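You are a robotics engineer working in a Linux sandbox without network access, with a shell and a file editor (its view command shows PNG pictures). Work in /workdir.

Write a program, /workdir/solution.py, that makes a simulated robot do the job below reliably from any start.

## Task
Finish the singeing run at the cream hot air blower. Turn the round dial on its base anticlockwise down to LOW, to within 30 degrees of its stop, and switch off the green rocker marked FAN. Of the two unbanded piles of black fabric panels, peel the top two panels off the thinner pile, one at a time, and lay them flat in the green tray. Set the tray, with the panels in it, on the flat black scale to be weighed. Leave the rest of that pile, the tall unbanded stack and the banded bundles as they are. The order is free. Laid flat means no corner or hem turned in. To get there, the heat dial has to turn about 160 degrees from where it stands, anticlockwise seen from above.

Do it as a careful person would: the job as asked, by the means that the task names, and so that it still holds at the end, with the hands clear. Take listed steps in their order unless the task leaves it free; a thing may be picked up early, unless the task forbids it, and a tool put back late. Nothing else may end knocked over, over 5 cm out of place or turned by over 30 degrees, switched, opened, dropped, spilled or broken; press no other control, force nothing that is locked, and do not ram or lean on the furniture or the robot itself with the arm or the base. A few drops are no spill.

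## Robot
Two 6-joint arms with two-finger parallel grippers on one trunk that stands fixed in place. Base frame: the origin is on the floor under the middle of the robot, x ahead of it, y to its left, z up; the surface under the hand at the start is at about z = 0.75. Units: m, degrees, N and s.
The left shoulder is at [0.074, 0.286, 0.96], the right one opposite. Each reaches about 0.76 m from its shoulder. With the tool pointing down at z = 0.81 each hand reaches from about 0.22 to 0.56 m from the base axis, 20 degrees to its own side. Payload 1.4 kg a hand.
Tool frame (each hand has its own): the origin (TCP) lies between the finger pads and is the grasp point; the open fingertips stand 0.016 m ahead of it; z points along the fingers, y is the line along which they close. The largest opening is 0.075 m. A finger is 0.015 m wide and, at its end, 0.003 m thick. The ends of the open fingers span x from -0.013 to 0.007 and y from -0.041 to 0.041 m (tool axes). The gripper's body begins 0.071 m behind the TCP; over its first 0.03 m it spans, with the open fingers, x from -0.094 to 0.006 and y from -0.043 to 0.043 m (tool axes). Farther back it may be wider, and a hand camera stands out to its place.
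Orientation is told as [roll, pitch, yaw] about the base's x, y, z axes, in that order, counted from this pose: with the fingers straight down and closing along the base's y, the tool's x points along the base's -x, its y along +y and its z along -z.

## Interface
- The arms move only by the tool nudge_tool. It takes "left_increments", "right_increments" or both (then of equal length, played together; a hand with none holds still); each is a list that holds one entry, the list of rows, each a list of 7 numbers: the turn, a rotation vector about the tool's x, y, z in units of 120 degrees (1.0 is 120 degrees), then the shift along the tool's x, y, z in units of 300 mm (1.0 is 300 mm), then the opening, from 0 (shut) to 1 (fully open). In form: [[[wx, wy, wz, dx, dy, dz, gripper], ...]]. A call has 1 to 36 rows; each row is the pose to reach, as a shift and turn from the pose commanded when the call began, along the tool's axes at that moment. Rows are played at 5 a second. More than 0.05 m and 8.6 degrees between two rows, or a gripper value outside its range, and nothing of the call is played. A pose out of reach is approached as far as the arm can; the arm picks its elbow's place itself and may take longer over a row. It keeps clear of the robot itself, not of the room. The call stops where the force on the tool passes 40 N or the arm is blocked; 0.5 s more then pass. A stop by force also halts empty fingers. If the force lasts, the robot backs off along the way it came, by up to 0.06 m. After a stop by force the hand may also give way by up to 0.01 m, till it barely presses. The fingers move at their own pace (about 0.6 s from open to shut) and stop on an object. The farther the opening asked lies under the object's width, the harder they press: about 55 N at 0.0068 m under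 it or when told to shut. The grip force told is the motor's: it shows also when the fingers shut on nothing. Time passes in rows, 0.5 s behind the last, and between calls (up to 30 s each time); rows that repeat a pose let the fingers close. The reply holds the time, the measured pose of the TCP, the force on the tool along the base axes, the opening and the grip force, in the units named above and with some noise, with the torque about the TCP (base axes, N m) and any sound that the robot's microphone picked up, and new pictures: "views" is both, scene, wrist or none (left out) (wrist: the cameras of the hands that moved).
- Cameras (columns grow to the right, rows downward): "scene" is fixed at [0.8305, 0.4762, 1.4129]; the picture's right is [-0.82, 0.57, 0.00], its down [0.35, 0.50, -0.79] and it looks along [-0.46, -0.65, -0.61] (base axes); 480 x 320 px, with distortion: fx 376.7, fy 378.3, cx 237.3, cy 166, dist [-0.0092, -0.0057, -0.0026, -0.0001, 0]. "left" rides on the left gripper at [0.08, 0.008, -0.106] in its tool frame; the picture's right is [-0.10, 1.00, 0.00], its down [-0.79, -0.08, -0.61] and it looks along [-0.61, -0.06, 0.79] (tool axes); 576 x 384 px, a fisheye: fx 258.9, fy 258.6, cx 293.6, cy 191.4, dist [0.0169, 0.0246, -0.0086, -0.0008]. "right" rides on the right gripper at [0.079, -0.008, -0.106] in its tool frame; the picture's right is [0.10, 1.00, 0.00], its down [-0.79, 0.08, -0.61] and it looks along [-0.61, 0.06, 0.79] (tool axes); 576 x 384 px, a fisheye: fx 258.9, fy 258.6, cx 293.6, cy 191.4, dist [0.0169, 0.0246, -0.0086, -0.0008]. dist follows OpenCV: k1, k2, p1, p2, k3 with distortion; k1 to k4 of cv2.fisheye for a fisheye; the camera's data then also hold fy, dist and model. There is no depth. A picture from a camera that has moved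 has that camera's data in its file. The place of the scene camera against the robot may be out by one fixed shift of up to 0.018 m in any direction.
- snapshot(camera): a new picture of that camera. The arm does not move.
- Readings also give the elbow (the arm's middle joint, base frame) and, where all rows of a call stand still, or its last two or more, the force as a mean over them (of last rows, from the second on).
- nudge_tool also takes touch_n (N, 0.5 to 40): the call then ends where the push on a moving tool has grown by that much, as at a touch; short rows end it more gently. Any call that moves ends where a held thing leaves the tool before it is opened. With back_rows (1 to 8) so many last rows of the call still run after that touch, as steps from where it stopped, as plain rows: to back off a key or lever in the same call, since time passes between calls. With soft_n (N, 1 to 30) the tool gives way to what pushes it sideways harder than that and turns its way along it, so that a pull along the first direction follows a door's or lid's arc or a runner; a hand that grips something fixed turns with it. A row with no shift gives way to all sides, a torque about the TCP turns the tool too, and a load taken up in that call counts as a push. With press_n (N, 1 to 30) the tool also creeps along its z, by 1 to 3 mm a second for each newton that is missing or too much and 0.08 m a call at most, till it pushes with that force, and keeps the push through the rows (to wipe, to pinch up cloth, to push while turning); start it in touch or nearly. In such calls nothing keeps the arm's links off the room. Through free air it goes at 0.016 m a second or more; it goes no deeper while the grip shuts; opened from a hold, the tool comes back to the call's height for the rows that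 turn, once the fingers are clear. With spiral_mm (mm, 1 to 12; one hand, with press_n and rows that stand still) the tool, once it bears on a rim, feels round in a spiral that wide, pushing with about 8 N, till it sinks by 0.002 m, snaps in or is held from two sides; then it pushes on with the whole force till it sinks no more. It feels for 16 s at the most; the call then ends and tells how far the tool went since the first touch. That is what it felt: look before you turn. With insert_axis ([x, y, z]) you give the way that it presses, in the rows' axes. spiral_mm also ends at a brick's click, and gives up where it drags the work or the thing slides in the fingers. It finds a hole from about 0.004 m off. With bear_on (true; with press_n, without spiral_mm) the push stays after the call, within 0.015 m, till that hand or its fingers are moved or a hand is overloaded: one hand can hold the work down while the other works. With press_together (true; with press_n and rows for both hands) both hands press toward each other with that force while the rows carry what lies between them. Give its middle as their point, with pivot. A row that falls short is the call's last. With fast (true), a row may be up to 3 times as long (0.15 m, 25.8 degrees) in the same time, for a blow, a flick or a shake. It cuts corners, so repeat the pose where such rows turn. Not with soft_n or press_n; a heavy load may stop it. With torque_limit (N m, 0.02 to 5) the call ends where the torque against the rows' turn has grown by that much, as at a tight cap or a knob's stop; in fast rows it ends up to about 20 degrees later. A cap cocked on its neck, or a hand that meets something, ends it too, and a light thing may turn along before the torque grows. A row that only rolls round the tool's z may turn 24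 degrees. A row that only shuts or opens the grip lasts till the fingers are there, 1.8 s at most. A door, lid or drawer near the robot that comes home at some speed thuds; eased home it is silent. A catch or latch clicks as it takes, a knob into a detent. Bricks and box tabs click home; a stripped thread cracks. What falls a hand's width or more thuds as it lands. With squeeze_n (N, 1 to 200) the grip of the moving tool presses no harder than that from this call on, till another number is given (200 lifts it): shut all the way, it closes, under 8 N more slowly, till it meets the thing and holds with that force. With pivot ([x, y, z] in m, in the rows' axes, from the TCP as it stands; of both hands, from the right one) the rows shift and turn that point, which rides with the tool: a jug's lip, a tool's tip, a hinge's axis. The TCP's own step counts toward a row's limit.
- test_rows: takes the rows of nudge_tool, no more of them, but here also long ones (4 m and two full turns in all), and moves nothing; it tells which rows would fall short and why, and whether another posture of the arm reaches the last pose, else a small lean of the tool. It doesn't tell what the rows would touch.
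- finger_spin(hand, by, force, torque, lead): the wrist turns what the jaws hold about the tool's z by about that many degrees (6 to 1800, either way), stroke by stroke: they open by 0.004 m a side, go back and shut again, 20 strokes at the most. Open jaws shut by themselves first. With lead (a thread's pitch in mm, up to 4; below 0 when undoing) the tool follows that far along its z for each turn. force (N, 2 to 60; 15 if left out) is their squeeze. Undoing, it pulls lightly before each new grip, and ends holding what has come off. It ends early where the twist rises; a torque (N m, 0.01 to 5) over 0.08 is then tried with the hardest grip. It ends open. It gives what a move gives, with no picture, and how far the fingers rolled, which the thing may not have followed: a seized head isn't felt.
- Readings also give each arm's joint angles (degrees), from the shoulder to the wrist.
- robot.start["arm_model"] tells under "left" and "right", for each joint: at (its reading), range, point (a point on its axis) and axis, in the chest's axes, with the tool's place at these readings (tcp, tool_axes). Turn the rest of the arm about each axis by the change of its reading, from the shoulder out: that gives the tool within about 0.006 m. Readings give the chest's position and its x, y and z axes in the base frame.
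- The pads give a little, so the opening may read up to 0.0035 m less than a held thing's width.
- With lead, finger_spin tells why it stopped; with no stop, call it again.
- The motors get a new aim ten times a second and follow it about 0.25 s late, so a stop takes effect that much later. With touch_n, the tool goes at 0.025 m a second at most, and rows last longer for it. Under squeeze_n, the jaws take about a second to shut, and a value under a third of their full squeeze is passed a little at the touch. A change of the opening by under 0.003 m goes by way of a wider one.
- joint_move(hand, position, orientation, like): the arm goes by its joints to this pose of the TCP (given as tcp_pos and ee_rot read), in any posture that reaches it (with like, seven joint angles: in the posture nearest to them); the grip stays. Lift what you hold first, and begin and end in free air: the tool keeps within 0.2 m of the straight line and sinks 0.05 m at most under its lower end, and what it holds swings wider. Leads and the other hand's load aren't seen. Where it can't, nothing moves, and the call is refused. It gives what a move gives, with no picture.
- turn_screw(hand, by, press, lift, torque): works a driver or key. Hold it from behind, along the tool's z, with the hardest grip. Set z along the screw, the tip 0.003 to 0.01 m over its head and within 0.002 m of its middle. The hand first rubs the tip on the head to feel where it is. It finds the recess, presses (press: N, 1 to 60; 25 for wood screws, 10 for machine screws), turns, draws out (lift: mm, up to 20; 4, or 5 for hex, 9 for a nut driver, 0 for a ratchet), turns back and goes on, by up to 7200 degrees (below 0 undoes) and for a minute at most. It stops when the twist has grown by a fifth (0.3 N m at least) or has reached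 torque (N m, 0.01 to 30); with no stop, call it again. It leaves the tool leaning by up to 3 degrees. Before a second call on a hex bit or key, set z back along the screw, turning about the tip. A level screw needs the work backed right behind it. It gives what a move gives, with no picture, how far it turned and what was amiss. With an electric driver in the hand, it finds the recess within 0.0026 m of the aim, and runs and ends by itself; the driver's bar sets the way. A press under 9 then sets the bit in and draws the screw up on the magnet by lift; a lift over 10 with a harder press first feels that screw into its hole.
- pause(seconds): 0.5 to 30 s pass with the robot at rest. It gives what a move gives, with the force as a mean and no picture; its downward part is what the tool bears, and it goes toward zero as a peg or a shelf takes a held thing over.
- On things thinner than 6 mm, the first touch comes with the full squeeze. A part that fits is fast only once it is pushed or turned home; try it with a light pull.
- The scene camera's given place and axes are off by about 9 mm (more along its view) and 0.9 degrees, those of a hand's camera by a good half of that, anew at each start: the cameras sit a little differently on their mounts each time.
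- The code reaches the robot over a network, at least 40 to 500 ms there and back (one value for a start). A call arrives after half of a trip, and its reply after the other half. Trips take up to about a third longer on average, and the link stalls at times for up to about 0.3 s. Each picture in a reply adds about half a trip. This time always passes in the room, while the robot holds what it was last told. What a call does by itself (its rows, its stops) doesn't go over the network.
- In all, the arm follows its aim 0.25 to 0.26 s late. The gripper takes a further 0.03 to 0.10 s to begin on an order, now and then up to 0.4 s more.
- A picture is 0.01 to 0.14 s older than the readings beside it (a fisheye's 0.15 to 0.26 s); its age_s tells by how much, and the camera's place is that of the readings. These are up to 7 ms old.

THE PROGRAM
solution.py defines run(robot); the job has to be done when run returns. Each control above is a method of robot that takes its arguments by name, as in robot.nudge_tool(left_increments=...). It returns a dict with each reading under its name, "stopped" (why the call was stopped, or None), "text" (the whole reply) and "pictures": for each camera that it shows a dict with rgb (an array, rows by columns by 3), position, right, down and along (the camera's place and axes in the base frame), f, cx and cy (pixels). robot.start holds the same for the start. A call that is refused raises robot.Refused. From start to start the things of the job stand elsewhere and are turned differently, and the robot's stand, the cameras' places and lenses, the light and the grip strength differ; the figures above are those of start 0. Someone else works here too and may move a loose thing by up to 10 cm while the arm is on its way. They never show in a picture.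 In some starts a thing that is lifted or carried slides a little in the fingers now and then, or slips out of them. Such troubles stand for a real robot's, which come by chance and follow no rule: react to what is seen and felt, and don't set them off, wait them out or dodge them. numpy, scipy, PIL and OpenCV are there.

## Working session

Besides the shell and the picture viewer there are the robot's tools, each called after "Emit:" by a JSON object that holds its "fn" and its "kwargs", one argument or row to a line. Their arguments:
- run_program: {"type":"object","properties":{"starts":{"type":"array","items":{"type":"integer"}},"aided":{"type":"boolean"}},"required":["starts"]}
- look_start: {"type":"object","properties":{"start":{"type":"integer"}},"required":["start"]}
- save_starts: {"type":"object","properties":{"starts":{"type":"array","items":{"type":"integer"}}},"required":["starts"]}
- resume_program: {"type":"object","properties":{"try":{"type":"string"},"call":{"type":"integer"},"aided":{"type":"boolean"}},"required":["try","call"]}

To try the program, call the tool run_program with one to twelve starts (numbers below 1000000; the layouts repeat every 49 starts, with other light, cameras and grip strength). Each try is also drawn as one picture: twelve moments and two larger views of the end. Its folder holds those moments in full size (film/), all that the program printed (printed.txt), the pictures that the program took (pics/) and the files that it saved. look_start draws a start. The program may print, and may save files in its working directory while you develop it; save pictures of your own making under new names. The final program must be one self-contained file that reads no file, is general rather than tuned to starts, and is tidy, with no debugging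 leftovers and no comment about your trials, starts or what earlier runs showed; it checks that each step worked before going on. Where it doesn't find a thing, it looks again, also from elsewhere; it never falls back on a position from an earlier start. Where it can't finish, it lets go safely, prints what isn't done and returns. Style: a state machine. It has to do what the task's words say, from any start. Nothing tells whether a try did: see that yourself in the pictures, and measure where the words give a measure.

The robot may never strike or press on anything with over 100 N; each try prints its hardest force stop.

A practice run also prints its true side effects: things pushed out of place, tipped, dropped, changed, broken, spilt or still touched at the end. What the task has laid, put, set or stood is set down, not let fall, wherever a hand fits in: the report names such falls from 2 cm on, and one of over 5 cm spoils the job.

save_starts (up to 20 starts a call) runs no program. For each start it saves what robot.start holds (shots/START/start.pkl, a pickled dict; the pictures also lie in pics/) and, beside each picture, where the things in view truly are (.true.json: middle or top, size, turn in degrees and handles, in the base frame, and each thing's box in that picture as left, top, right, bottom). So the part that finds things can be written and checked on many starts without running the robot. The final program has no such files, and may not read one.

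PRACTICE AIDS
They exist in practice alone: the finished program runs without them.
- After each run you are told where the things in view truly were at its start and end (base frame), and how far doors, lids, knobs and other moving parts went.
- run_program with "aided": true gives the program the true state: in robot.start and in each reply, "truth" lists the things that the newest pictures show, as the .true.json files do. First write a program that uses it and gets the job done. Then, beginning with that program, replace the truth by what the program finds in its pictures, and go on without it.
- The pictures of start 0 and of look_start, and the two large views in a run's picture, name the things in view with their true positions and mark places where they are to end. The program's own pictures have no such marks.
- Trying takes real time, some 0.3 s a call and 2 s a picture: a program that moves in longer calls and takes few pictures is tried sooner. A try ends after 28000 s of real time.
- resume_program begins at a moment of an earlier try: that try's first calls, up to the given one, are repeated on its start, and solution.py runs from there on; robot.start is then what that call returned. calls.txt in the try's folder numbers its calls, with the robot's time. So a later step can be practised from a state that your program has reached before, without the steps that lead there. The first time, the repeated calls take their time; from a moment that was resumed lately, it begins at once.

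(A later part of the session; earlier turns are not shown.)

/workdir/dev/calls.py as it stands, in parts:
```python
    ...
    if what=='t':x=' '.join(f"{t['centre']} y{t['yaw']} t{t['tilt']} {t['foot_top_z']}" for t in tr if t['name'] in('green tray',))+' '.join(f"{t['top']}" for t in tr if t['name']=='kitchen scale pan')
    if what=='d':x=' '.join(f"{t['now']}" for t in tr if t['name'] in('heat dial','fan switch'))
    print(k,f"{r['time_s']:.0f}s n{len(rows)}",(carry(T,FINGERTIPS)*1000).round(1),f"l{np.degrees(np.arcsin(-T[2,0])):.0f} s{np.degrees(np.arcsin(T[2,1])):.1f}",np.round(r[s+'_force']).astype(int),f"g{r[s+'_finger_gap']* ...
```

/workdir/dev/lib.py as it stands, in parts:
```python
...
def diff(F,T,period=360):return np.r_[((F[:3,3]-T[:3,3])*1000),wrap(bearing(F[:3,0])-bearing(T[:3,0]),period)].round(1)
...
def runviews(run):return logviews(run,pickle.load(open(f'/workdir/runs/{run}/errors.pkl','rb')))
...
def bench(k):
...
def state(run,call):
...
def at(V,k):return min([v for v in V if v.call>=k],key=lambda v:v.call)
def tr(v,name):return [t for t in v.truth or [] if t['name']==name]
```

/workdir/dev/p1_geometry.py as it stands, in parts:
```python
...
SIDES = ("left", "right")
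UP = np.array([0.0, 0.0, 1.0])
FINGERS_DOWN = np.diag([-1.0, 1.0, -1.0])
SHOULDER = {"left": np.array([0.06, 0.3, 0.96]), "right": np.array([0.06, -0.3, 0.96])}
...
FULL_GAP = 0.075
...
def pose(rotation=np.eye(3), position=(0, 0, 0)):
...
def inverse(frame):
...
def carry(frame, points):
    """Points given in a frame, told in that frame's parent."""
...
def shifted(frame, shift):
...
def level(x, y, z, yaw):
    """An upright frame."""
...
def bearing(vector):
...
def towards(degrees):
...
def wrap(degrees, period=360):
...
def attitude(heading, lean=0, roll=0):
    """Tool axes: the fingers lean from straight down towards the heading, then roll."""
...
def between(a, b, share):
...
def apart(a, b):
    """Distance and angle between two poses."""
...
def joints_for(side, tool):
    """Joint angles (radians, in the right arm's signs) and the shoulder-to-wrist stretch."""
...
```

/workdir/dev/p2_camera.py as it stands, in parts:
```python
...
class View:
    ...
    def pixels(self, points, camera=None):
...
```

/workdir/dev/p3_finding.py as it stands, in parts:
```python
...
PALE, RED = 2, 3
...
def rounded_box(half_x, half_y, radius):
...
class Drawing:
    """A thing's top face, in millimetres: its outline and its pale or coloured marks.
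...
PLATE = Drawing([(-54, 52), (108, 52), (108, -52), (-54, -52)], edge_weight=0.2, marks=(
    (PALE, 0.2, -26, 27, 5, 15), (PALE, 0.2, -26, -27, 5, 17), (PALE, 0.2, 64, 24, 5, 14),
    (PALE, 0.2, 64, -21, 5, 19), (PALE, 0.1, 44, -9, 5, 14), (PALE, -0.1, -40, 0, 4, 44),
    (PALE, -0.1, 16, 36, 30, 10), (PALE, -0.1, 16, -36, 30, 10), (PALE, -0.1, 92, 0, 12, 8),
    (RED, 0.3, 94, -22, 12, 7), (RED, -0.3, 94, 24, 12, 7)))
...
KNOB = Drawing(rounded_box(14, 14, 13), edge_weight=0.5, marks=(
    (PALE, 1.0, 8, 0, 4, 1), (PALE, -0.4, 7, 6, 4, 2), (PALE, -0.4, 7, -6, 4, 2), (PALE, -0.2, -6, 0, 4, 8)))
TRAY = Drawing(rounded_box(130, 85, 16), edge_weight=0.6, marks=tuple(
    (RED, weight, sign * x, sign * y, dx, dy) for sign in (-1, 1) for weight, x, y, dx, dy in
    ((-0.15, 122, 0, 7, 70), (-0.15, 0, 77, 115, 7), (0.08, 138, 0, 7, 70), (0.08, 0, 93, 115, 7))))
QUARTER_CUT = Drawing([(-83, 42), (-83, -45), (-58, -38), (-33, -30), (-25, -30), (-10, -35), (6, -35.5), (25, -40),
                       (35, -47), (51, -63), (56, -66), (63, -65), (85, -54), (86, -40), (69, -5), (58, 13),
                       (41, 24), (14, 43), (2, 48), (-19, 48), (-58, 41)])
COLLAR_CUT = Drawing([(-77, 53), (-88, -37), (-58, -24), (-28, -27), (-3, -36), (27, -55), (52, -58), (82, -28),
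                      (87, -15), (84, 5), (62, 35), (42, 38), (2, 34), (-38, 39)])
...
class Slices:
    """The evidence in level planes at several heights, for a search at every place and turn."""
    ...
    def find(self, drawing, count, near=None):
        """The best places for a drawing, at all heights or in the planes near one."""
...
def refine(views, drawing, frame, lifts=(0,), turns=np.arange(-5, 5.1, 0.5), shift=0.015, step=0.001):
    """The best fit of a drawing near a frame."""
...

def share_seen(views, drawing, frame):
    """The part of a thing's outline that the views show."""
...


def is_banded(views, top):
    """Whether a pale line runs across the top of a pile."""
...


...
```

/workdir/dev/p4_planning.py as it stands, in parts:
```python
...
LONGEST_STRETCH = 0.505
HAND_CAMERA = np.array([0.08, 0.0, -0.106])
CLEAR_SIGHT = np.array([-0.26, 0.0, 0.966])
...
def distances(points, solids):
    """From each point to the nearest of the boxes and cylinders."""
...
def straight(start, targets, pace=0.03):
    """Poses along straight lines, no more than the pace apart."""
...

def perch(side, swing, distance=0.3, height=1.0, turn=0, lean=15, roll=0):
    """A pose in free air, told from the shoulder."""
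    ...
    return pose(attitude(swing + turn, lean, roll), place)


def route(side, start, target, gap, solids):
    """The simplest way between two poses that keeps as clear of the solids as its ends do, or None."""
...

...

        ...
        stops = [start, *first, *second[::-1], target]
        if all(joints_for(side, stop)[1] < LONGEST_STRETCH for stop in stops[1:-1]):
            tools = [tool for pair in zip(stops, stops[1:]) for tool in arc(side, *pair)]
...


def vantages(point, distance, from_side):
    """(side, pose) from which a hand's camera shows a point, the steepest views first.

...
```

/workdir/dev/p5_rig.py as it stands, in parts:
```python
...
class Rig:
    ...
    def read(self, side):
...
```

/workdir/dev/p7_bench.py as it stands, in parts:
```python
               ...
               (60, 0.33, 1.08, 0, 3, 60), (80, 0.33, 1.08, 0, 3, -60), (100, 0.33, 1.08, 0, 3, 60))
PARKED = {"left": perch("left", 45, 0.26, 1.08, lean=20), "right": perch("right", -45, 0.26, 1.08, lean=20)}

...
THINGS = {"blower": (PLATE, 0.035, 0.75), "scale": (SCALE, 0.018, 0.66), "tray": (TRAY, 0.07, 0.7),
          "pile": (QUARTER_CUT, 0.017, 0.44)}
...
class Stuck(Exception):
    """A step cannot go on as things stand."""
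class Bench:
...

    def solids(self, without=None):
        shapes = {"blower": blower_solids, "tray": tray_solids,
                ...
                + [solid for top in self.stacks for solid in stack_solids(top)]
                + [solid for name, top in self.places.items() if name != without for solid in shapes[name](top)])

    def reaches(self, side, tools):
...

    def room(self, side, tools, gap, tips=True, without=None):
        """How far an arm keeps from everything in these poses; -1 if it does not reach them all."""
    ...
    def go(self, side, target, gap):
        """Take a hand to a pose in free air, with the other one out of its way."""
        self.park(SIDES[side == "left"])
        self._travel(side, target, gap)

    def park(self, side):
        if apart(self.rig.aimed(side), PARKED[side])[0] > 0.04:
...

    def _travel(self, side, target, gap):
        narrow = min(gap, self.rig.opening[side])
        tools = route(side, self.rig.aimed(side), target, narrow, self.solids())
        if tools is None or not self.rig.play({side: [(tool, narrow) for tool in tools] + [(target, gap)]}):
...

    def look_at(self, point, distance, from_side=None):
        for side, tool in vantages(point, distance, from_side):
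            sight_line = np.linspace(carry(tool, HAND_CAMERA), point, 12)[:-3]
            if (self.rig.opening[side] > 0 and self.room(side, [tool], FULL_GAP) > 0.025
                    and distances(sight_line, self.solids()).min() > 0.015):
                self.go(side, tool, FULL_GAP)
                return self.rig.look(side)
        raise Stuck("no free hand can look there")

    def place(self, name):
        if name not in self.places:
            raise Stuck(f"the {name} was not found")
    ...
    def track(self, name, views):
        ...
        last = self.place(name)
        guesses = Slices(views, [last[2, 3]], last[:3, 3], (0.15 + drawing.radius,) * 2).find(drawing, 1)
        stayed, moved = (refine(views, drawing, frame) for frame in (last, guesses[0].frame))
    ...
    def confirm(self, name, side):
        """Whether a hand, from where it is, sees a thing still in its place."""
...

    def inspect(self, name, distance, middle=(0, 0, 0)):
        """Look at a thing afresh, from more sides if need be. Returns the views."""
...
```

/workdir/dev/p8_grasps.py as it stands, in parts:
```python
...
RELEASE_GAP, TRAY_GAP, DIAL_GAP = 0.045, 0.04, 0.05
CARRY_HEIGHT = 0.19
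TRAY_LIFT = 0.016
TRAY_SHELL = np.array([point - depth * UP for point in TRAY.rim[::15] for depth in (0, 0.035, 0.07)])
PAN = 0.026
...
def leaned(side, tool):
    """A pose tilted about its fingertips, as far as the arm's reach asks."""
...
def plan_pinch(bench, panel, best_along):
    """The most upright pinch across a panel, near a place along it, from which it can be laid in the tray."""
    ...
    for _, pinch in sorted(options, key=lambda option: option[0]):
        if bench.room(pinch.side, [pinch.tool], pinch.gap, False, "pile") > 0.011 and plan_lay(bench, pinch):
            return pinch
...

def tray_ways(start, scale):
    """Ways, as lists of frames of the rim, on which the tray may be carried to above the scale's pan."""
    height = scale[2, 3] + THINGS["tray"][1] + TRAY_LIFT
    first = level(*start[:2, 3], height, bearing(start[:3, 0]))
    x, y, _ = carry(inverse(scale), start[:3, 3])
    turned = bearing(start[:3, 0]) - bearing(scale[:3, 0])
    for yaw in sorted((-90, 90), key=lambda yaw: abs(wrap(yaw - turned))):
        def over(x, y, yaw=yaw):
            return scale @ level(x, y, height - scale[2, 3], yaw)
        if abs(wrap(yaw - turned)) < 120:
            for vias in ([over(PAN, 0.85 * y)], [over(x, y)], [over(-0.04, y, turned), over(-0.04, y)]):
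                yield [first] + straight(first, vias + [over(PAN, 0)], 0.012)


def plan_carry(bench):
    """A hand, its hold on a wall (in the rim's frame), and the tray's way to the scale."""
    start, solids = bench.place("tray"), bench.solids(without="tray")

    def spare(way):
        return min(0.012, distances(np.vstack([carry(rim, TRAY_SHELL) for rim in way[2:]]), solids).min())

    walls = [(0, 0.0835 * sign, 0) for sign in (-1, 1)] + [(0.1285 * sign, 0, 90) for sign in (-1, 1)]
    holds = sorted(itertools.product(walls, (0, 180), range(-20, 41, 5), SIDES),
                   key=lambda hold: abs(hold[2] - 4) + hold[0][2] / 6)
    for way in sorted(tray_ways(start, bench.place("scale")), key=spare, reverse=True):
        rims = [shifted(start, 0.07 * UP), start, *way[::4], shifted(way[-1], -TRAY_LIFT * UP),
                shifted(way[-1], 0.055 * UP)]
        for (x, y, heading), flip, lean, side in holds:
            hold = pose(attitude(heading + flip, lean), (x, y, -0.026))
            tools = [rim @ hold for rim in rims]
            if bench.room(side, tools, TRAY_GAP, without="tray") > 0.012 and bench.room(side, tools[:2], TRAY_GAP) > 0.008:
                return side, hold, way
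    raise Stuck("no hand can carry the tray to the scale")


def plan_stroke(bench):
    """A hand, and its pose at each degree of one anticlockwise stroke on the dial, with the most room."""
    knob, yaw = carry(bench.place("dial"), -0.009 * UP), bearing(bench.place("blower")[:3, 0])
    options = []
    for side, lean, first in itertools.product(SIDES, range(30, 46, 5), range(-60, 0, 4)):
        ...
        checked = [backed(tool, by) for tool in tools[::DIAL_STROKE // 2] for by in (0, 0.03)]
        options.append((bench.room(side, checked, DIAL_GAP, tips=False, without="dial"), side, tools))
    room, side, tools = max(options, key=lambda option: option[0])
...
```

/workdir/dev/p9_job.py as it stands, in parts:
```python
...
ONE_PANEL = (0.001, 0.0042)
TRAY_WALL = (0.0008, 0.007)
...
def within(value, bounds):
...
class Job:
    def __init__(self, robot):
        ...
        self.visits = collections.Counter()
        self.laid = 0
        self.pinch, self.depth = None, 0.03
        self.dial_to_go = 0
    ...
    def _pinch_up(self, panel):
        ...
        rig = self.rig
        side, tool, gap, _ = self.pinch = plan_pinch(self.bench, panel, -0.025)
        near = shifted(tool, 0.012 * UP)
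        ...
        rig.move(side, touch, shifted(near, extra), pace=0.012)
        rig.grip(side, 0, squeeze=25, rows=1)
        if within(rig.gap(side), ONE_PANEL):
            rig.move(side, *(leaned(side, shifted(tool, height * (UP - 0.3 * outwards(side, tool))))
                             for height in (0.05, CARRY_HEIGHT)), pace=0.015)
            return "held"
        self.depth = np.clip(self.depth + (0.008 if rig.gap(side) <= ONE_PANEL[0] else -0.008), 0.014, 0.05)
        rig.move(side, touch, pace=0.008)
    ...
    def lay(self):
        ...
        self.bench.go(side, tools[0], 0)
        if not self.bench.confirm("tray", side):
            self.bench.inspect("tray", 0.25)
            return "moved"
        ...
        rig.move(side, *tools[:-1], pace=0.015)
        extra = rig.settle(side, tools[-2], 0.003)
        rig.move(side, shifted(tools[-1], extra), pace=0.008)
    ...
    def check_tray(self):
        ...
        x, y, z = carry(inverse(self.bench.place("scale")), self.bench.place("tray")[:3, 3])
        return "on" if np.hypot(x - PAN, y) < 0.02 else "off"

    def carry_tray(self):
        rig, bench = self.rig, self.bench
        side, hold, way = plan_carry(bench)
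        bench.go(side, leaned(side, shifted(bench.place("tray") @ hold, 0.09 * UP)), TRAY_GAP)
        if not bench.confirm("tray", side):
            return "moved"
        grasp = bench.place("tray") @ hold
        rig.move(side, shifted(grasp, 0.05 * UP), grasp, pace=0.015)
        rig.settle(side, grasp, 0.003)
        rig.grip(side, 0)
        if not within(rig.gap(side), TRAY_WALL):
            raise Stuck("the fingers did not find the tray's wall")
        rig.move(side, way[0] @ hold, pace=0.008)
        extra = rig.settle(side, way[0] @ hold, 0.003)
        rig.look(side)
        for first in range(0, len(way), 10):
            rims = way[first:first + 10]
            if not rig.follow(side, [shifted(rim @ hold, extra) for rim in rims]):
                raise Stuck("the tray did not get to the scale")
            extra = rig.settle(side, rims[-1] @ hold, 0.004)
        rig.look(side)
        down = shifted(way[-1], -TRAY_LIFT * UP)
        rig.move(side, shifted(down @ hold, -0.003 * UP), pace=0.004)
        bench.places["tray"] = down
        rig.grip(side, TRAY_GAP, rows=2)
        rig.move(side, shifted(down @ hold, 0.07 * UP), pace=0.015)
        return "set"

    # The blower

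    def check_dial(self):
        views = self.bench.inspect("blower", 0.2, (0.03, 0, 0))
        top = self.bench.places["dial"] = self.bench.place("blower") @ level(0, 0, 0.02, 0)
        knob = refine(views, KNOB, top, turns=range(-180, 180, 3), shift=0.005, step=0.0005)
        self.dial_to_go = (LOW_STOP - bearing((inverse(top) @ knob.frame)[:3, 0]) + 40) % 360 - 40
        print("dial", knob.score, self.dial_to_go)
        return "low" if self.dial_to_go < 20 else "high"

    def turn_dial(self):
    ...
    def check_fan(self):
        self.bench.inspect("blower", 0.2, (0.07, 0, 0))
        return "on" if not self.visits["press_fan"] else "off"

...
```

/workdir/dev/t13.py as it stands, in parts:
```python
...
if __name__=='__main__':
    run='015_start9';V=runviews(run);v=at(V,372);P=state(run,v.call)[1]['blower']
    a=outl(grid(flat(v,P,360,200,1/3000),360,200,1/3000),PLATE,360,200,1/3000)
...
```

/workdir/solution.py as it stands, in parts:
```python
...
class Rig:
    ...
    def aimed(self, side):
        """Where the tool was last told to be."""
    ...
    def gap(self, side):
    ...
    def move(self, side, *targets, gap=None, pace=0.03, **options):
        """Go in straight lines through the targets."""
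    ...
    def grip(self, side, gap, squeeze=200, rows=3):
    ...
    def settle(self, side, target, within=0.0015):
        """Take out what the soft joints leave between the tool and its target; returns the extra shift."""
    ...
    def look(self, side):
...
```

View /workdir/view/a.png

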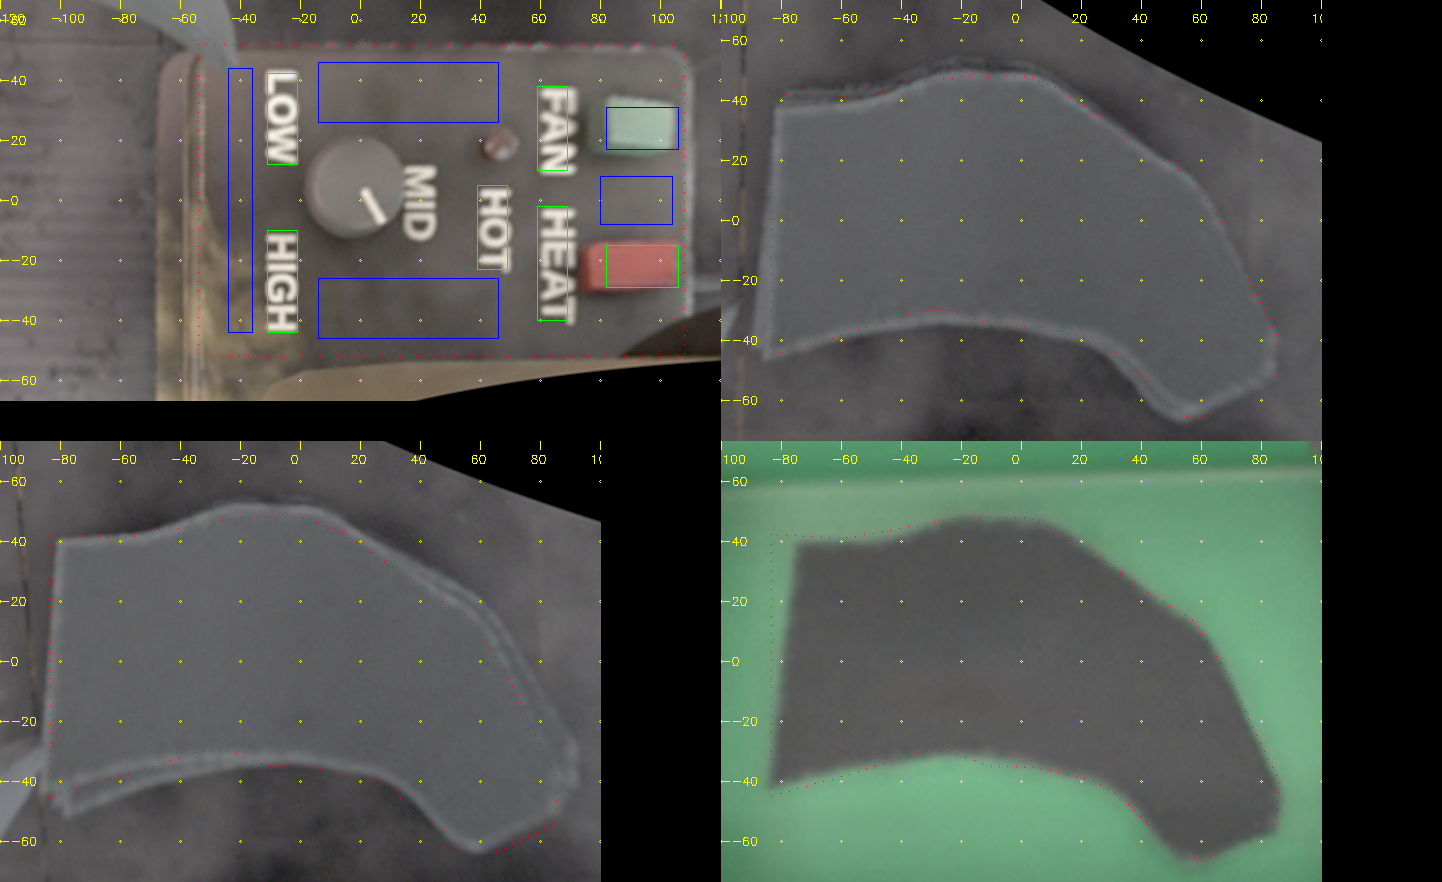

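```bash
cd /workdir/dev; python3 - <<'E'
s=open('p3_finding.py').read()
a=s.index("PLATE = ");b=s.index("SCALE = ")
s=s[:a]+'''PLATE = Drawing([(-49, 52), (115, 52), (115, -52), (-49, -52)], edge_weight=0.2, marks=(
    (PALE, 0.2, -19, 28, 5, 15), (PALE, 0.2, -19, -27, 5, 17), (PALE, 0.2, 72, 24, 5, 14),
    (PALE, 0.2, 72, -21, 5, 19), (PALE, 0.1, 52, -9, 5, 14), (PALE, -0.1, -33, 0, 4, 44),
    (PALE, -0.1, 23, 36, 30, 10), (PALE, -0.1, 23, -36, 30, 10), (PALE, -0.1, 95, 1, 12, 7),
    (RED, 0.3, 95, -22, 12, 7), (RED, -0.3, 95, 24, 12, 7)))
'''+s[b:]
a=s.index("QUARTER_CUT = ");b=s.index("COLLAR_CUT = ")
s=s[:a]+'''QUARTER_CUT = Drawing([(-81, 38), (-86, -46), (-55, -37.5), (-28, -33), (-5, -34), (22, -39), (32, -45), (47, -63),
                       (54, -66.5), (84, -53), (85, -39), (68, -3), (57, 13), (40, 25), (12, 45), (0, 49.5),
                       (-22, 49), (-50, 40)])
'''+s[b:]
a=s.index("KNOB = ");b=s.index("TRAY = ")
s=s[:a]+'''KNOB = Drawing(rounded_box(14, 14, 13), edge_weight=0.8, marks=(
    (PALE, 1.0, 9, 0, 5, 1), (PALE, -0.4, 7, 6, 4, 2), (PALE, -0.4, 7, -6, 4, 2), (PALE, -0.2, -5, 0, 5, 8)))
'''+s[b:]
open('p3_finding.py','w').write(s)
E
cat > t14.py <<'E'
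from lib import *
for run,ks in (('015_start2',(312,339,364)),('015_start9',(369,398))):
    V=runviews(run)
    for k in ks:
        v=at(V,k);P=state(run,v.call)[1]['blower'];p=refine([v],PLATE,P);top=p.frame@level(0,0,.02,0)
        f=refine([v],KNOB,top,turns=range(-180,180,3),shift=.004,step=.0005)
        y=bearing((inverse(top)@f.frame)[:3,0]);g=refine([v],KNOB,top,turns=np.arange(y+25,y+335,3),shift=.004,step=.0005)
        print(run,v.call,p.score,p.frame[:3,3],f.score,g.score,diff(f.frame,top),tr(v,'heat dial')[0]['now'])
rng=np.random.default_rng(0)
for run,ks in (('015_start9',(64,344)),('015_start2',(67,288))):
    V=runviews(run)
    for k in ks:
        v=at(V,k);T=state(run,55)[1]['tray'];o=[]
        for d in [(0,0)]+[r*towards(a)[:2] for r in (.025,.06) for a in (0,90,180,270)]:
            last=T@level(*d,0,0);g=Slices([v],[last[2,3]],last[:3,3],(.15+TRAY.radius,)*2).find(TRAY,1)[0]
            a,b=(refine([v],TRAY,F,turns=(-3,-1.5,0,1.5,3),shift=.01,step=.002) for F in (last,g.frame));o.append(f'{a.score:.2f}/{b.score:.2f}')
        print(run,v.call,o,diff(b.frame,T,180))
# park pose search
v=V[0];G=np.array([(x,y,.8) for x in np.linspace(.25,.55,7) for y in np.linspace(-.35,.3,12)]);res=[]
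for swing,dist,h,turn,lean,roll in itertools.product((30,40),(.26,.3),(1.04,1.08),range(-90,1,15),range(20,61,10),range(-90,91,15)):
    T=perch('left',swing,dist,h,turn,lean,roll);q=np.degrees(joints_for('left',T)[0])
    if abs(q[3])>72 or abs(q[5])>95 or not 35<q[4]<145:continue
    cam=T@inverse(v.read)@v.given;uv=v.pixels(G,cam).astype(np.float32)[None]
    res.append((cv2.remap(cv2.erode(v.clear,np.ones((15,15)),borderValue=0),uv,None,0).mean()-lean/1000,swing,dist,h,turn,lean,roll,q.round()))
for r in sorted(res,key=lambda r:-r[0])[:6]:print(r)
E
python3 t14.py
```

```text
015_start2 315 1.119230031967163 [ 0.565 -0.293  0.783] 0.983379602432251 0.7704851031303406 [  0.   0.   0. -51.] 60.0
015_start2 341 1.1200413703918457 [ 0.565 -0.289  0.783] 1.0672721862792969 0.8132020831108093 [ 1.5 -0.5  0.  27. ] -25.4
015_start2 366 1.1451464891433716 [ 0.565 -0.29   0.783] 1.0333542823791504 0.853911280632019 [ 1.   0.5  0.  99. ] -99.6
015_start9 372 1.1790295839309692 [ 0.568 -0.239  0.783] 1.038442611694336 0.8136653304100037 [  0.5  -0.5   0.  -54. ] 60.0
015_start9 400 1.1029270887374878 [ 0.568 -0.235  0.783] 1.050162434577942 0.7556595802307129 [ 1.  0.  0. 99.] -98.3
015_start9 64 ['0.41/0.44', '0.32/0.45', '0.10/0.44', '0.41/0.44', '0.13/0.44', '0.34/0.44', '0.06/0.44', '0.40/0.44', '0.11/0.44'] [-38.8 -81.4   0.   -2.5]
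015_start9 344 ['0.53/0.56', '0.46/0.56', '0.12/0.56', '0.56/0.56', '0.23/0.56', '0.41/0.56', '0.07/0.56', '0.54/0.56', '0.14/0.56'] [-15.9 -44.    0.   -1. ]
015_start2 67 ['0.52/0.57', '0.48/0.57', '0.24/0.57', '0.46/0.57', '0.26/0.56', '0.41/0.57', '0.09/0.57', '0.52/0.57', '0.18/0.56'] [  3.9 -76.3   0.    1. ]
015_start2 288 ['0.55/0.58', '0.48/0.58', '0.16/0.58', '0.56/0.59', '0.12/0.58', '0.43/0.59', '0.14/0.58', '0.51/0.58', '0.08/0.58'] [  1.9 -41.5   0.   -0.5]
(np.float64(0.96), 30, 0.26, 1.08, -30, 40, 30, array([ 36., -25., 107.,  64., 112.,  59.]))
(np.float64(0.96), 30, 0.3, 1.04, -45, 40, 15, array([ 41., -12., 106.,  61., 122.,  63.]))
(np.float64(0.95), 30, 0.26, 1.08, -45, 50, 30, array([ 48., -25., 110.,  67., 133.,  82.]))
(np.float64(0.95), 30, 0.3, 1.04, -60, 50, 15, array([ 49.,  -7., 104.,  70., 139.,  88.]))
(np.float64(0.95), 30, 0.3, 1.08, -45, 50, 30, array([ 45., -18., 106.,  61., 132.,  78.]))
(np.float64(0.95), 40, 0.26, 1.04, -45, 50, 30, array([ 58., -27., 120.,  59., 133.,  82.]))
```

```bash
cd /workdir/dev; cat > t15.py <<'E'
from lib import *
b=bench(30);S=b.places['scale'];print(carry(inverse(S),(.16,.42,.84)),carry(inverse(S),b.places['tray'][:3,3]))
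sol=b.solids('tray')
for yaw in (-90,-80,-100):
  for y in (0,.015,.03):
    print(yaw,y,[round(distances(carry(S@level(x,y,.07+.03,yaw),TRAY_SHELL),sol).min(),3) for x in (.016,.026,.036,.046,.056,.066)])
for k in (0,2,6,22,15,30):
    b=bench(k);P=b.places['blower'];b.places['dial']=P@level(0,0,.02,0);b.places['tray']=b.places['scale']@level(.026,0,.07,90);o=[]
    for mid,fs in (((.04,0,0),None),((.09,.02,0),90),((.09,.02,0),130),((.09,.02,0),180)):
        p=carry(P,mid);r=None
        for d in (.18,.21,.25):
            for side,tool in vantages(p,d,None if fs is None else fs+bearing(P[:3,0]))[:250]:
                if b.room(side,[tool],FULL_GAP)>.025 and distances(np.linspace(carry(tool,HAND_CAMERA),p,12)[:-3],b.solids()).min()>.015:r=(side[0],d,carry(inverse(P),carry(tool,HAND_CAMERA)).round(2));break
            if r:break
        o.append(str(r).replace('array',''))
    print(k,*o)
E
python3 t15.py
```

```text
[-0.01  -0.016  0.072] [-0.016 -0.33   0.052]
-90 0 [np.float64(-0.025), np.float64(-0.025), np.float64(-0.024), np.float64(-0.017), np.float64(-0.01), np.float64(-0.011)]
-90 0.015 [np.float64(-0.025), np.float64(-0.025), np.float64(-0.024), np.float64(-0.017), np.float64(-0.01), np.float64(-0.011)]
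-90 0.03 [np.float64(-0.025), np.float64(-0.025), np.float64(-0.024), np.float64(-0.017), np.float64(-0.01), np.float64(-0.011)]
-80 0 [np.float64(-0.025), np.float64(-0.025), np.float64(-0.022), np.float64(-0.015), np.float64(-0.011), np.float64(-0.019)]
-80 0.015 [np.float64(-0.025), np.float64(-0.025), np.float64(-0.021), np.float64(-0.013), np.float64(-0.014), np.float64(-0.021)]
-80 0.03 [np.float64(-0.025), np.float64(-0.025), np.float64(-0.019), np.float64(-0.012), np.float64(-0.014), np.float64(-0.024)]
-100 0 [np.float64(-0.025), np.float64(-0.025), np.float64(-0.025), np.float64(-0.02), np.float64(-0.019), np.float64(-0.029)]
-100 0.015 [np.float64(-0.025), np.float64(-0.025), np.float64(-0.025), np.float64(-0.022), np.float64(-0.019), np.float64(-0.029)]
-100 0.03 [np.float64(-0.025), np.float64(-0.025), np.float64(-0.025), np.float64(-0.024), np.float64(-0.019), np.float64(-0.029)]
0 ('r', 0.21, ([-0.04, -0.06,  0.18])) None ('r', 0.21, ([-0.04,  0.13,  0.12])) ('r', 0.21, ([-0.02, -0.04,  0.17]))
2 ('r', 0.21, ([-0.04, -0.06,  0.18])) None ('r', 0.21, ([-0.04,  0.13,  0.12])) ('r', 0.21, ([-0.02, -0.04,  0.17]))
6 ('r', 0.21, ([-0.03, -0.08,  0.18])) ('l', 0.21, ([0.  , 0.15, 0.14])) ('l', 0.21, ([0.  , 0.15, 0.14])) ('l', 0.25, ([-0.09,  0.06,  0.17]))
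22 ('r', 0.21, ([-0.03, -0.07,  0.18])) None ('r', 0.21, ([-0.06,  0.11,  0.12])) ('r', 0.21, ([-0.01, -0.06,  0.17]))
15 ('r', 0.21, ([-0.05, -0.05,  0.18])) None ('r', 0.21, ([-0.04,  0.14,  0.12])) ('r', 0.21, ([-0.03, -0.03,  0.17]))
30 ('l', 0.21, ([0.02, 0.1 , 0.18])) ('l', 0.21, ([0.04, 0.14, 0.17])) ('l', 0.21, ([0.04, 0.14, 0.17])) ('l', 0.25, ([-0.08,  0.08,  0.17]))
```

```bash
cd /workdir/dev; cat > ed.py <<'E'
def sub(f,a,b):
    s=open(f).read();assert s.count(a)==1,(f,a,s.count(a));open(f,'w').write(s.replace(a,b))
def cut(f,a,b,new):
    s=open(f).read();assert s.count(a)==1,(f,a,s.count(a));i=s.index(a);j=len(s) if b is None else s.index(b,i+1);open(f,'w').write(s[:i]+new+s[j:])
E
python3 - <<'E'
from ed import *
sub('p4_planning.py','def route(side, start, target, gap, solids):','def route(side, start, target, gap, solids, errors):')
sub('p4_planning.py','if all(joints_for(side, stop)[1] < LONGEST_STRETCH for stop in stops[1:-1]):','if all(reaches(side, stop, errors) for stop in stops[1:-1]):')
sub('p4_planning.py','def perch(side, swing, distance=0.3, height=1.0, turn=0, lean=15, roll=0):','def perch(side, swing, distance=0.3, height=1.0, turn=0, lean=22, roll=0):')
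sub('p7_bench.py','narrow, self.solids())','narrow, self.solids(), self.rig.errors[side])')
cut('p7_bench.py','PARKED = ','\n\n# Each','''# A parked hand is out of the other's way, and its camera shows the middle of the table.
PARKED = {side: perch(side, 30 * sign, 0.26, 1.08, -30 * sign, 40, 30 * sign) for side, sign in zip(SIDES, (1, -1))}''')
sub('p7_bench.py','self.park(SIDES[side == "left"])','self.park(OTHER[side])')
sub('p1_geometry.py','UP = np.array','OTHER = {"left": "right", "right": "left"}\nUP = np.array')
cut('p7_bench.py','    def park(self','    def _travel','''    def is_parked(self, side):
        distance, angle = apart(self.rig.aimed(side), PARKED[side])
        return distance < 0.03 and angle < 10

    def park(self, side):
        if not self.is_parked(side):
            self._travel(side, PARKED[side], self.rig.opening[side])

''')
cut('p7_bench.py','    def look_at(','    def place(','''    def look_at(self, point, distance, from_side=None):
        """A picture of a point, taken by an empty hand from that distance or a little more."""
        handicaps = {side: 15 * self.is_parked(side) for side in SIDES if self.rig.opening[side] > 0}
        for side, tool in vantages(point, distance, from_side, handicaps):
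            if (self.room(side, [tool], FULL_GAP) > 0.025
                    and distances(np.linspace(carry(tool, HAND_CAMERA), point, 12)[:-3], self.solids()).min() > 0.015):
                self.go(side, tool, FULL_GAP)
                return self.rig.look(side)
        raise Stuck("no free hand can look there")

''')
cut('p4_planning.py','def vantages',None,'''def vantages(point, distance, from_side, handicaps):
    """(side, pose) from which a hand's camera shows a point, the steepest and nearest views first.

    from_side tilts the wanted view towards that bearing; handicaps tell, in degrees, which hand to prefer.
    """
    wanted = -UP if from_side is None else -0.85 * UP - 0.53 * towards(from_side)
    options = []
    for side, turn, lean, roll in itertools.product(handicaps, range(-90, 91, 30), range(-15, 56, 10), range(-90, 91, 45)):
        axes = attitude(bearing(point - SHOULDER[side]) + turn, lean, roll)
        cost = np.degrees(np.linalg.norm(axes @ CLEAR_SIGHT - wanted)) + 0.1 * (abs(turn) + abs(roll)) + handicaps[side]
        options += [(cost + 400 * farther, side, pose(axes, point - axes @ ((distance + farther) * CLEAR_SIGHT + HAND_CAMERA)))
                    for farther in (0, 0.03, 0.07)]
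    return [option[1:] for option in sorted(options, key=lambda option: option[0])]
''')
cut('p3_finding.py','def share_seen','def is_banded','''def search_near(views, drawing, frame):
    """The best fit of a drawing at a frame's height, within a hand's length or so of it."""
    slices = Slices(views, [frame[2, 3]], frame[:3, 3], (0.15 + drawing.radius,) * 2)
    return refine(views, drawing, slices.find(drawing, 1)[0].frame)


''')
cut('p7_bench.py','        guesses = Slices(','    def inspect(','''        stayed, moved = refine(views, drawing, last), search_near(views, drawing, last)
        found = moved if moved.score > stayed.score + 0.03 else stayed
        if found.score < least or name == "pile" and is_banded(views, found.frame):
            return False
        self.places[name] = found.frame
        return True

    def has_moved(self, name, sides=SIDES):
        """Whether one of the hands, from where it is, sees a thing away from its place."""
        drawing, last = THINGS[name][0], self.place(name)
        for views in ([self.rig.look(side)] for side in sides):
            stayed, best = refine(views, drawing, last, turns=range(-3, 4), shift=0.01), search_near(views, drawing, last)
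            print(f"[{name} {stayed.score:.2f} {best.score:.2f}]")
            if best.score > 1.2 * stayed.score + 0.04:
                return True
        return False

''')
cut('p8_grasps.py','def tray_ways','def plan_stroke','''def tray_ways(start, scale):
    """Ways, as lists of frames of the rim, from above the tray's place down onto the scale's pan.

    Some come down early and slide the last stretch, to get in under something.
    """
    rim = THINGS["tray"][1]
    x, y, _ = carry(inverse(scale), start[:3, 3])
    turned = bearing(start[:3, 0]) - bearing(scale[:3, 0])
    yaws = [yaw for yaw in sorted((-90, 90), key=lambda yaw: abs(wrap(yaw - turned))) if abs(wrap(yaw - turned)) < 120]
    for (pan, slide), yaw in itertools.product(((PAN, 0), (PAN + 0.017, 0), (PAN + 0.017, 0.19)), yaws):
        down = np.clip(y, -slide, slide)
        for via in ((pan, 0.85 * y, yaw), (x, y, yaw), (-0.04, y, turned)):
            high = [level(*stop[:2], rim + TRAY_LIFT, stop[2]) for stop in ((x, y, turned), via, (pan, down, yaw))]
            low = [level(pan, stop, rim, yaw) for stop in ((down, 0) if slide else (0,))]
            yield [scale @ stop for stop in high + low]


def plan_carry(bench):
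    """A hand, its hold on a wall (in the rim's frame), and the tray's way to the scale."""
    start, solids = bench.place("tray"), bench.solids(without=("tray", "scale"))

    def spare(way):
        shells = [carry(rim, TRAY_SHELL) for rim in straight(way[0], way[1:], 0.012)[1:]]
        return min(0.012, distances(np.vstack(shells), solids).min())

    walls = [(0, 0.0835 * sign, 0) for sign in (-1, 1)] + [(0.1285 * sign, 0, 90) for sign in (-1, 1)]
    holds = sorted(itertools.product(walls, (0, 180), range(-20, 41, 5), SIDES),
                   key=lambda hold: abs(hold[2] - 4) + hold[0][2] / 6)
    for way in sorted(tray_ways(start, bench.place("scale")), key=spare, reverse=True):
        rims = [shifted(start, 0.065 * UP), start, *straight(start, way, 0.05), shifted(way[-1], 0.06 * UP)]
        for (x, y, heading), flip, lean, side in holds:
            hold = pose(attitude(heading + flip, lean), (x, y, -0.03))
            tools = [rim @ hold for rim in rims]
            if bench.room(side, tools, TRAY_GAP, without=("tray",)) > 0.012 and bench.room(side, tools[:2], TRAY_GAP) > 0.008:
                return side, hold, way
    raise Stuck("no hand can carry the tray to the scale")


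''')
sub('p8_grasps.py','TRAY_LIFT = 0.016','TRAY_LIFT = 0.03')
sub('p8_grasps.py','False, "pile")','False, ("pile",))')
sub('p8_grasps.py','without="dial"','without=("dial",)')
sub('p7_bench.py','def solids(self, without=None)','def solids(self, without=())')
sub('p7_bench.py','if name != without','if name not in without')
sub('p7_bench.py','tips=True, without=None','tips=True, without=()')
sub('p9_job.py','''        rig.grip(side, 0, squeeze=25, rows=1)
''','''        rig.grip(side, 0, squeeze=25, rows=1)
        if rig.gap(side) > 0.007:
            rig.grip(side, 0)
            rig.grip(side, 0, squeeze=25)
''')
sub('p9_job.py','plan_pinch(self.bench, panel, -0.025)','plan_pinch(self.bench, panel, (-0.025, -0.045, -0.005)[self.misses % 3])')
sub('p9_job.py','        self.depth = np.clip(','        self.misses += 1\n        self.depth = np.clip(')
sub('p9_job.py','self.laid = 0\n','self.laid = self.misses = 0\n')
cut('p9_job.py','        if not self.bench.confirm("tray", side):\n            self.bench.inspect','        extra = rig.settle(side, tools[-2]','''        if self.bench.has_moved("tray"):
            self.bench.inspect("tray", 0.25)
            return "moved"
        if rig.gap(side) <= ONE_PANEL[0]:
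            return "lost"
        rig.move(side, *tools[1:-1], pace=0.015)
''')
cut('p9_job.py','    def carry_tray(','    # The blower','''    def carry_tray(self):
        rig, bench = self.rig, self.bench
        side, hold, way = plan_carry(bench)
        grasp = bench.place("tray") @ hold
        bench.go(side, leaned(side, shifted(grasp, 0.08 * UP)), TRAY_GAP)
        if bench.has_moved("tray"):
            return "moved"
        rig.move(side, shifted(grasp, 0.055 * UP), grasp, pace=0.015)
        rig.settle(side, grasp, 0.003)
        rig.grip(side, 0)
        if not within(rig.gap(side), TRAY_WALL):
            raise Stuck("the fingers did not find the tray's wall")
        hold = inverse(bench.place("tray")) @ rig.tool(side)
        level_seen, slid, extra = self._rim_height(side, hold), 0, 0.015 * UP
        for stops in zip([bench.place("tray")] + way, way[:-1]):
            legs = int(apart(*stops)[0] / 0.09) + 1
            for leg in range(legs):
                tool = between(*stops, (leg + 1) / legs) @ hold
                if not rig.move(side, shifted(tool, slid * UP + extra), pace=0.012):
                    raise Stuck("the tray did not get to the scale")
                slid = level_seen - self._rim_height(side, hold)
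                print(f"[slid {slid:.3f}]")
                extra = rig.settle(side, shifted(tool, slid * UP), 0.004)
        bench.has_moved("scale")
        tool = shifted(way[-1] @ hold, slid * UP)
        rig.move(side, shifted(tool, extra * [1, 1, 0] / 2 - 0.003 * UP), pace=0.006)
        bench.places["tray"] = way[-1]
        rig.grip(side, TRAY_GAP, rows=2)
        rig.move(side, shifted(way[-1] @ hold, 0.06 * UP), leaned(side, shifted(way[-1] @ hold, 0.09 * UP)), pace=0.015)
        return "set"

    def _rim_height(self, side, hold):
        """How far above its place in the hand the hand's own camera sees the tray's rim."""
        rim = self.rig.tool(side) @ inverse(hold)
        fit = refine([self.rig.look(side)], TRAY, rim, np.arange(-0.05, 0.015, 0.003), range(-4, 5, 2), 0.024, 0.002)
        return (inverse(rim) @ fit.frame)[2, 3]

''')
sub('p9_job.py','''self.bench.inspect("blower", 0.2, (0.03, 0, 0))''','''self.bench.inspect("blower", 0.2, (0.04, 0, 0))''')
sub('p9_job.py','shift=0.005, step=0.0005','shift=0.003, step=0.0005')
sub('p9_job.py','''        self.bench.inspect("blower", 0.2, (0.07, 0, 0))
''','''        self.bench.inspect("blower", 0.2, (0.04, 0, 0))
        plate = self.bench.place("blower")
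        self.bench.look_at(carry(plate, (0.08, 0.02, 0)), 0.2, bearing(plate[:3, 0]) + 120)
''')
sub('p9_job.py','np.hypot(x - PAN, y) < 0.02','np.hypot(x - PAN, y) < 0.026')
E
cat > t16.py <<'E'
from lib import *
def desc(T):return '%4.0f/%3.0f'%(wrap(bearing(T[:3,1])-90),np.degrees(np.arcsin(-T[2,0])))
O=[]
for k in range(49):
    b=bench(k);o=f'{k:2}';t=time.time()
    try:
        p=plan_pinch(b,b.places['pile'],-.025)
        s,h,way=plan_carry(b);o+=f' {s[0]} {"L" if h[1,3] else "S"} {desc(way[0]@h)} n{len(way)} {distances(np.vstack([carry(r,TRAY_SHELL) for r in straight(way[0],way)]),b.solids(("tray","scale"))).min():.3f}'
    except Stuck as e:o+=' '+str(e)
    O.append(o)
for i in range(0,49,4):print(' | '.join(O[i:i+4]))
E
python3 t16.py; cat p[1-9]_*.py devtail.py ex9.py > ../solution.py
```

```text
 0 r L   -4/ 25 n4 0.014 |  1 l L -118/  5 n4 0.018 |  2 l L  -85/  5 n4 0.018 |  3 r L   83/ 15 n4 0.018
 4 l L -115/  5 n4 0.018 |  5 l L  -91/  5 n4 0.018 |  6 l L  -92/  5 n4 0.018 |  7 l L  -94/ 20 n4 0.018
 8 l L   -3/  5 n4 0.018 |  9 l L -115/  5 n4 0.018 | 10 l L  -98/ 10 n4 0.018 | 11 l L  -96/  5 n4 0.018
12 l L -104/  5 n4 0.018 | 13 l S  -87/ 20 n4 0.018 | 14 r L   86/ 15 n4 0.018 | 15 r L  -26/  5 n4 0.009
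16 l L -118/  5 n4 0.018 | 17 l L  -80/  5 n4 0.018 | 18 l L  -69/ 20 n4 0.018 | 19 l S   -3/ 25 n4 0.018
20 l L -100/ 10 n4 0.018 | 21 l L  -95/ 20 n4 0.018 | 22 l S  -88/ 20 n4 0.018 | 23 l L  -84/  5 n4 0.018
24 l L  -95/  5 n4 0.018 | 25 l L -110/  5 n4 0.018 | 26 r L  120/ 15 n4 0.018 | 27 l L  -88/ 15 n4 0.018
28 l L  -88/ 20 n4 0.018 | 29 l L  -99/  5 n4 0.018 | 30 l S   66/  5 n5 0.005 | 31 l L  -96/  5 n4 0.018
32 r L  104/ 25 n4 0.018 | 33 l L -104/ 10 n4 0.018 | 34 r L    9/ 15 n4 0.018 | 35 l L  -77/ 20 n4 0.018
36 l L  -91/  5 n4 0.018 | 37 l L  -97/ 15 n4 0.018 | 38 l L  -77/  5 n4 0.018 | 39 l L -103/  5 n4 0.018
40 l L -114/  5 n4 0.018 | 41 l L  -96/  5 n4 0.018 | 42 l L   -4/ 25 n4 0.018 | 43 l L  -88/  5 n4 0.018
44 l L  -92/  5 n4 0.018 | 45 l L  -99/  5 n4 0.018 | 46 l L  -68/ 10 n4 0.018 | 47 l L  -89/  5 n4 0.018
48 l L -101/  5 n4 0.018
```

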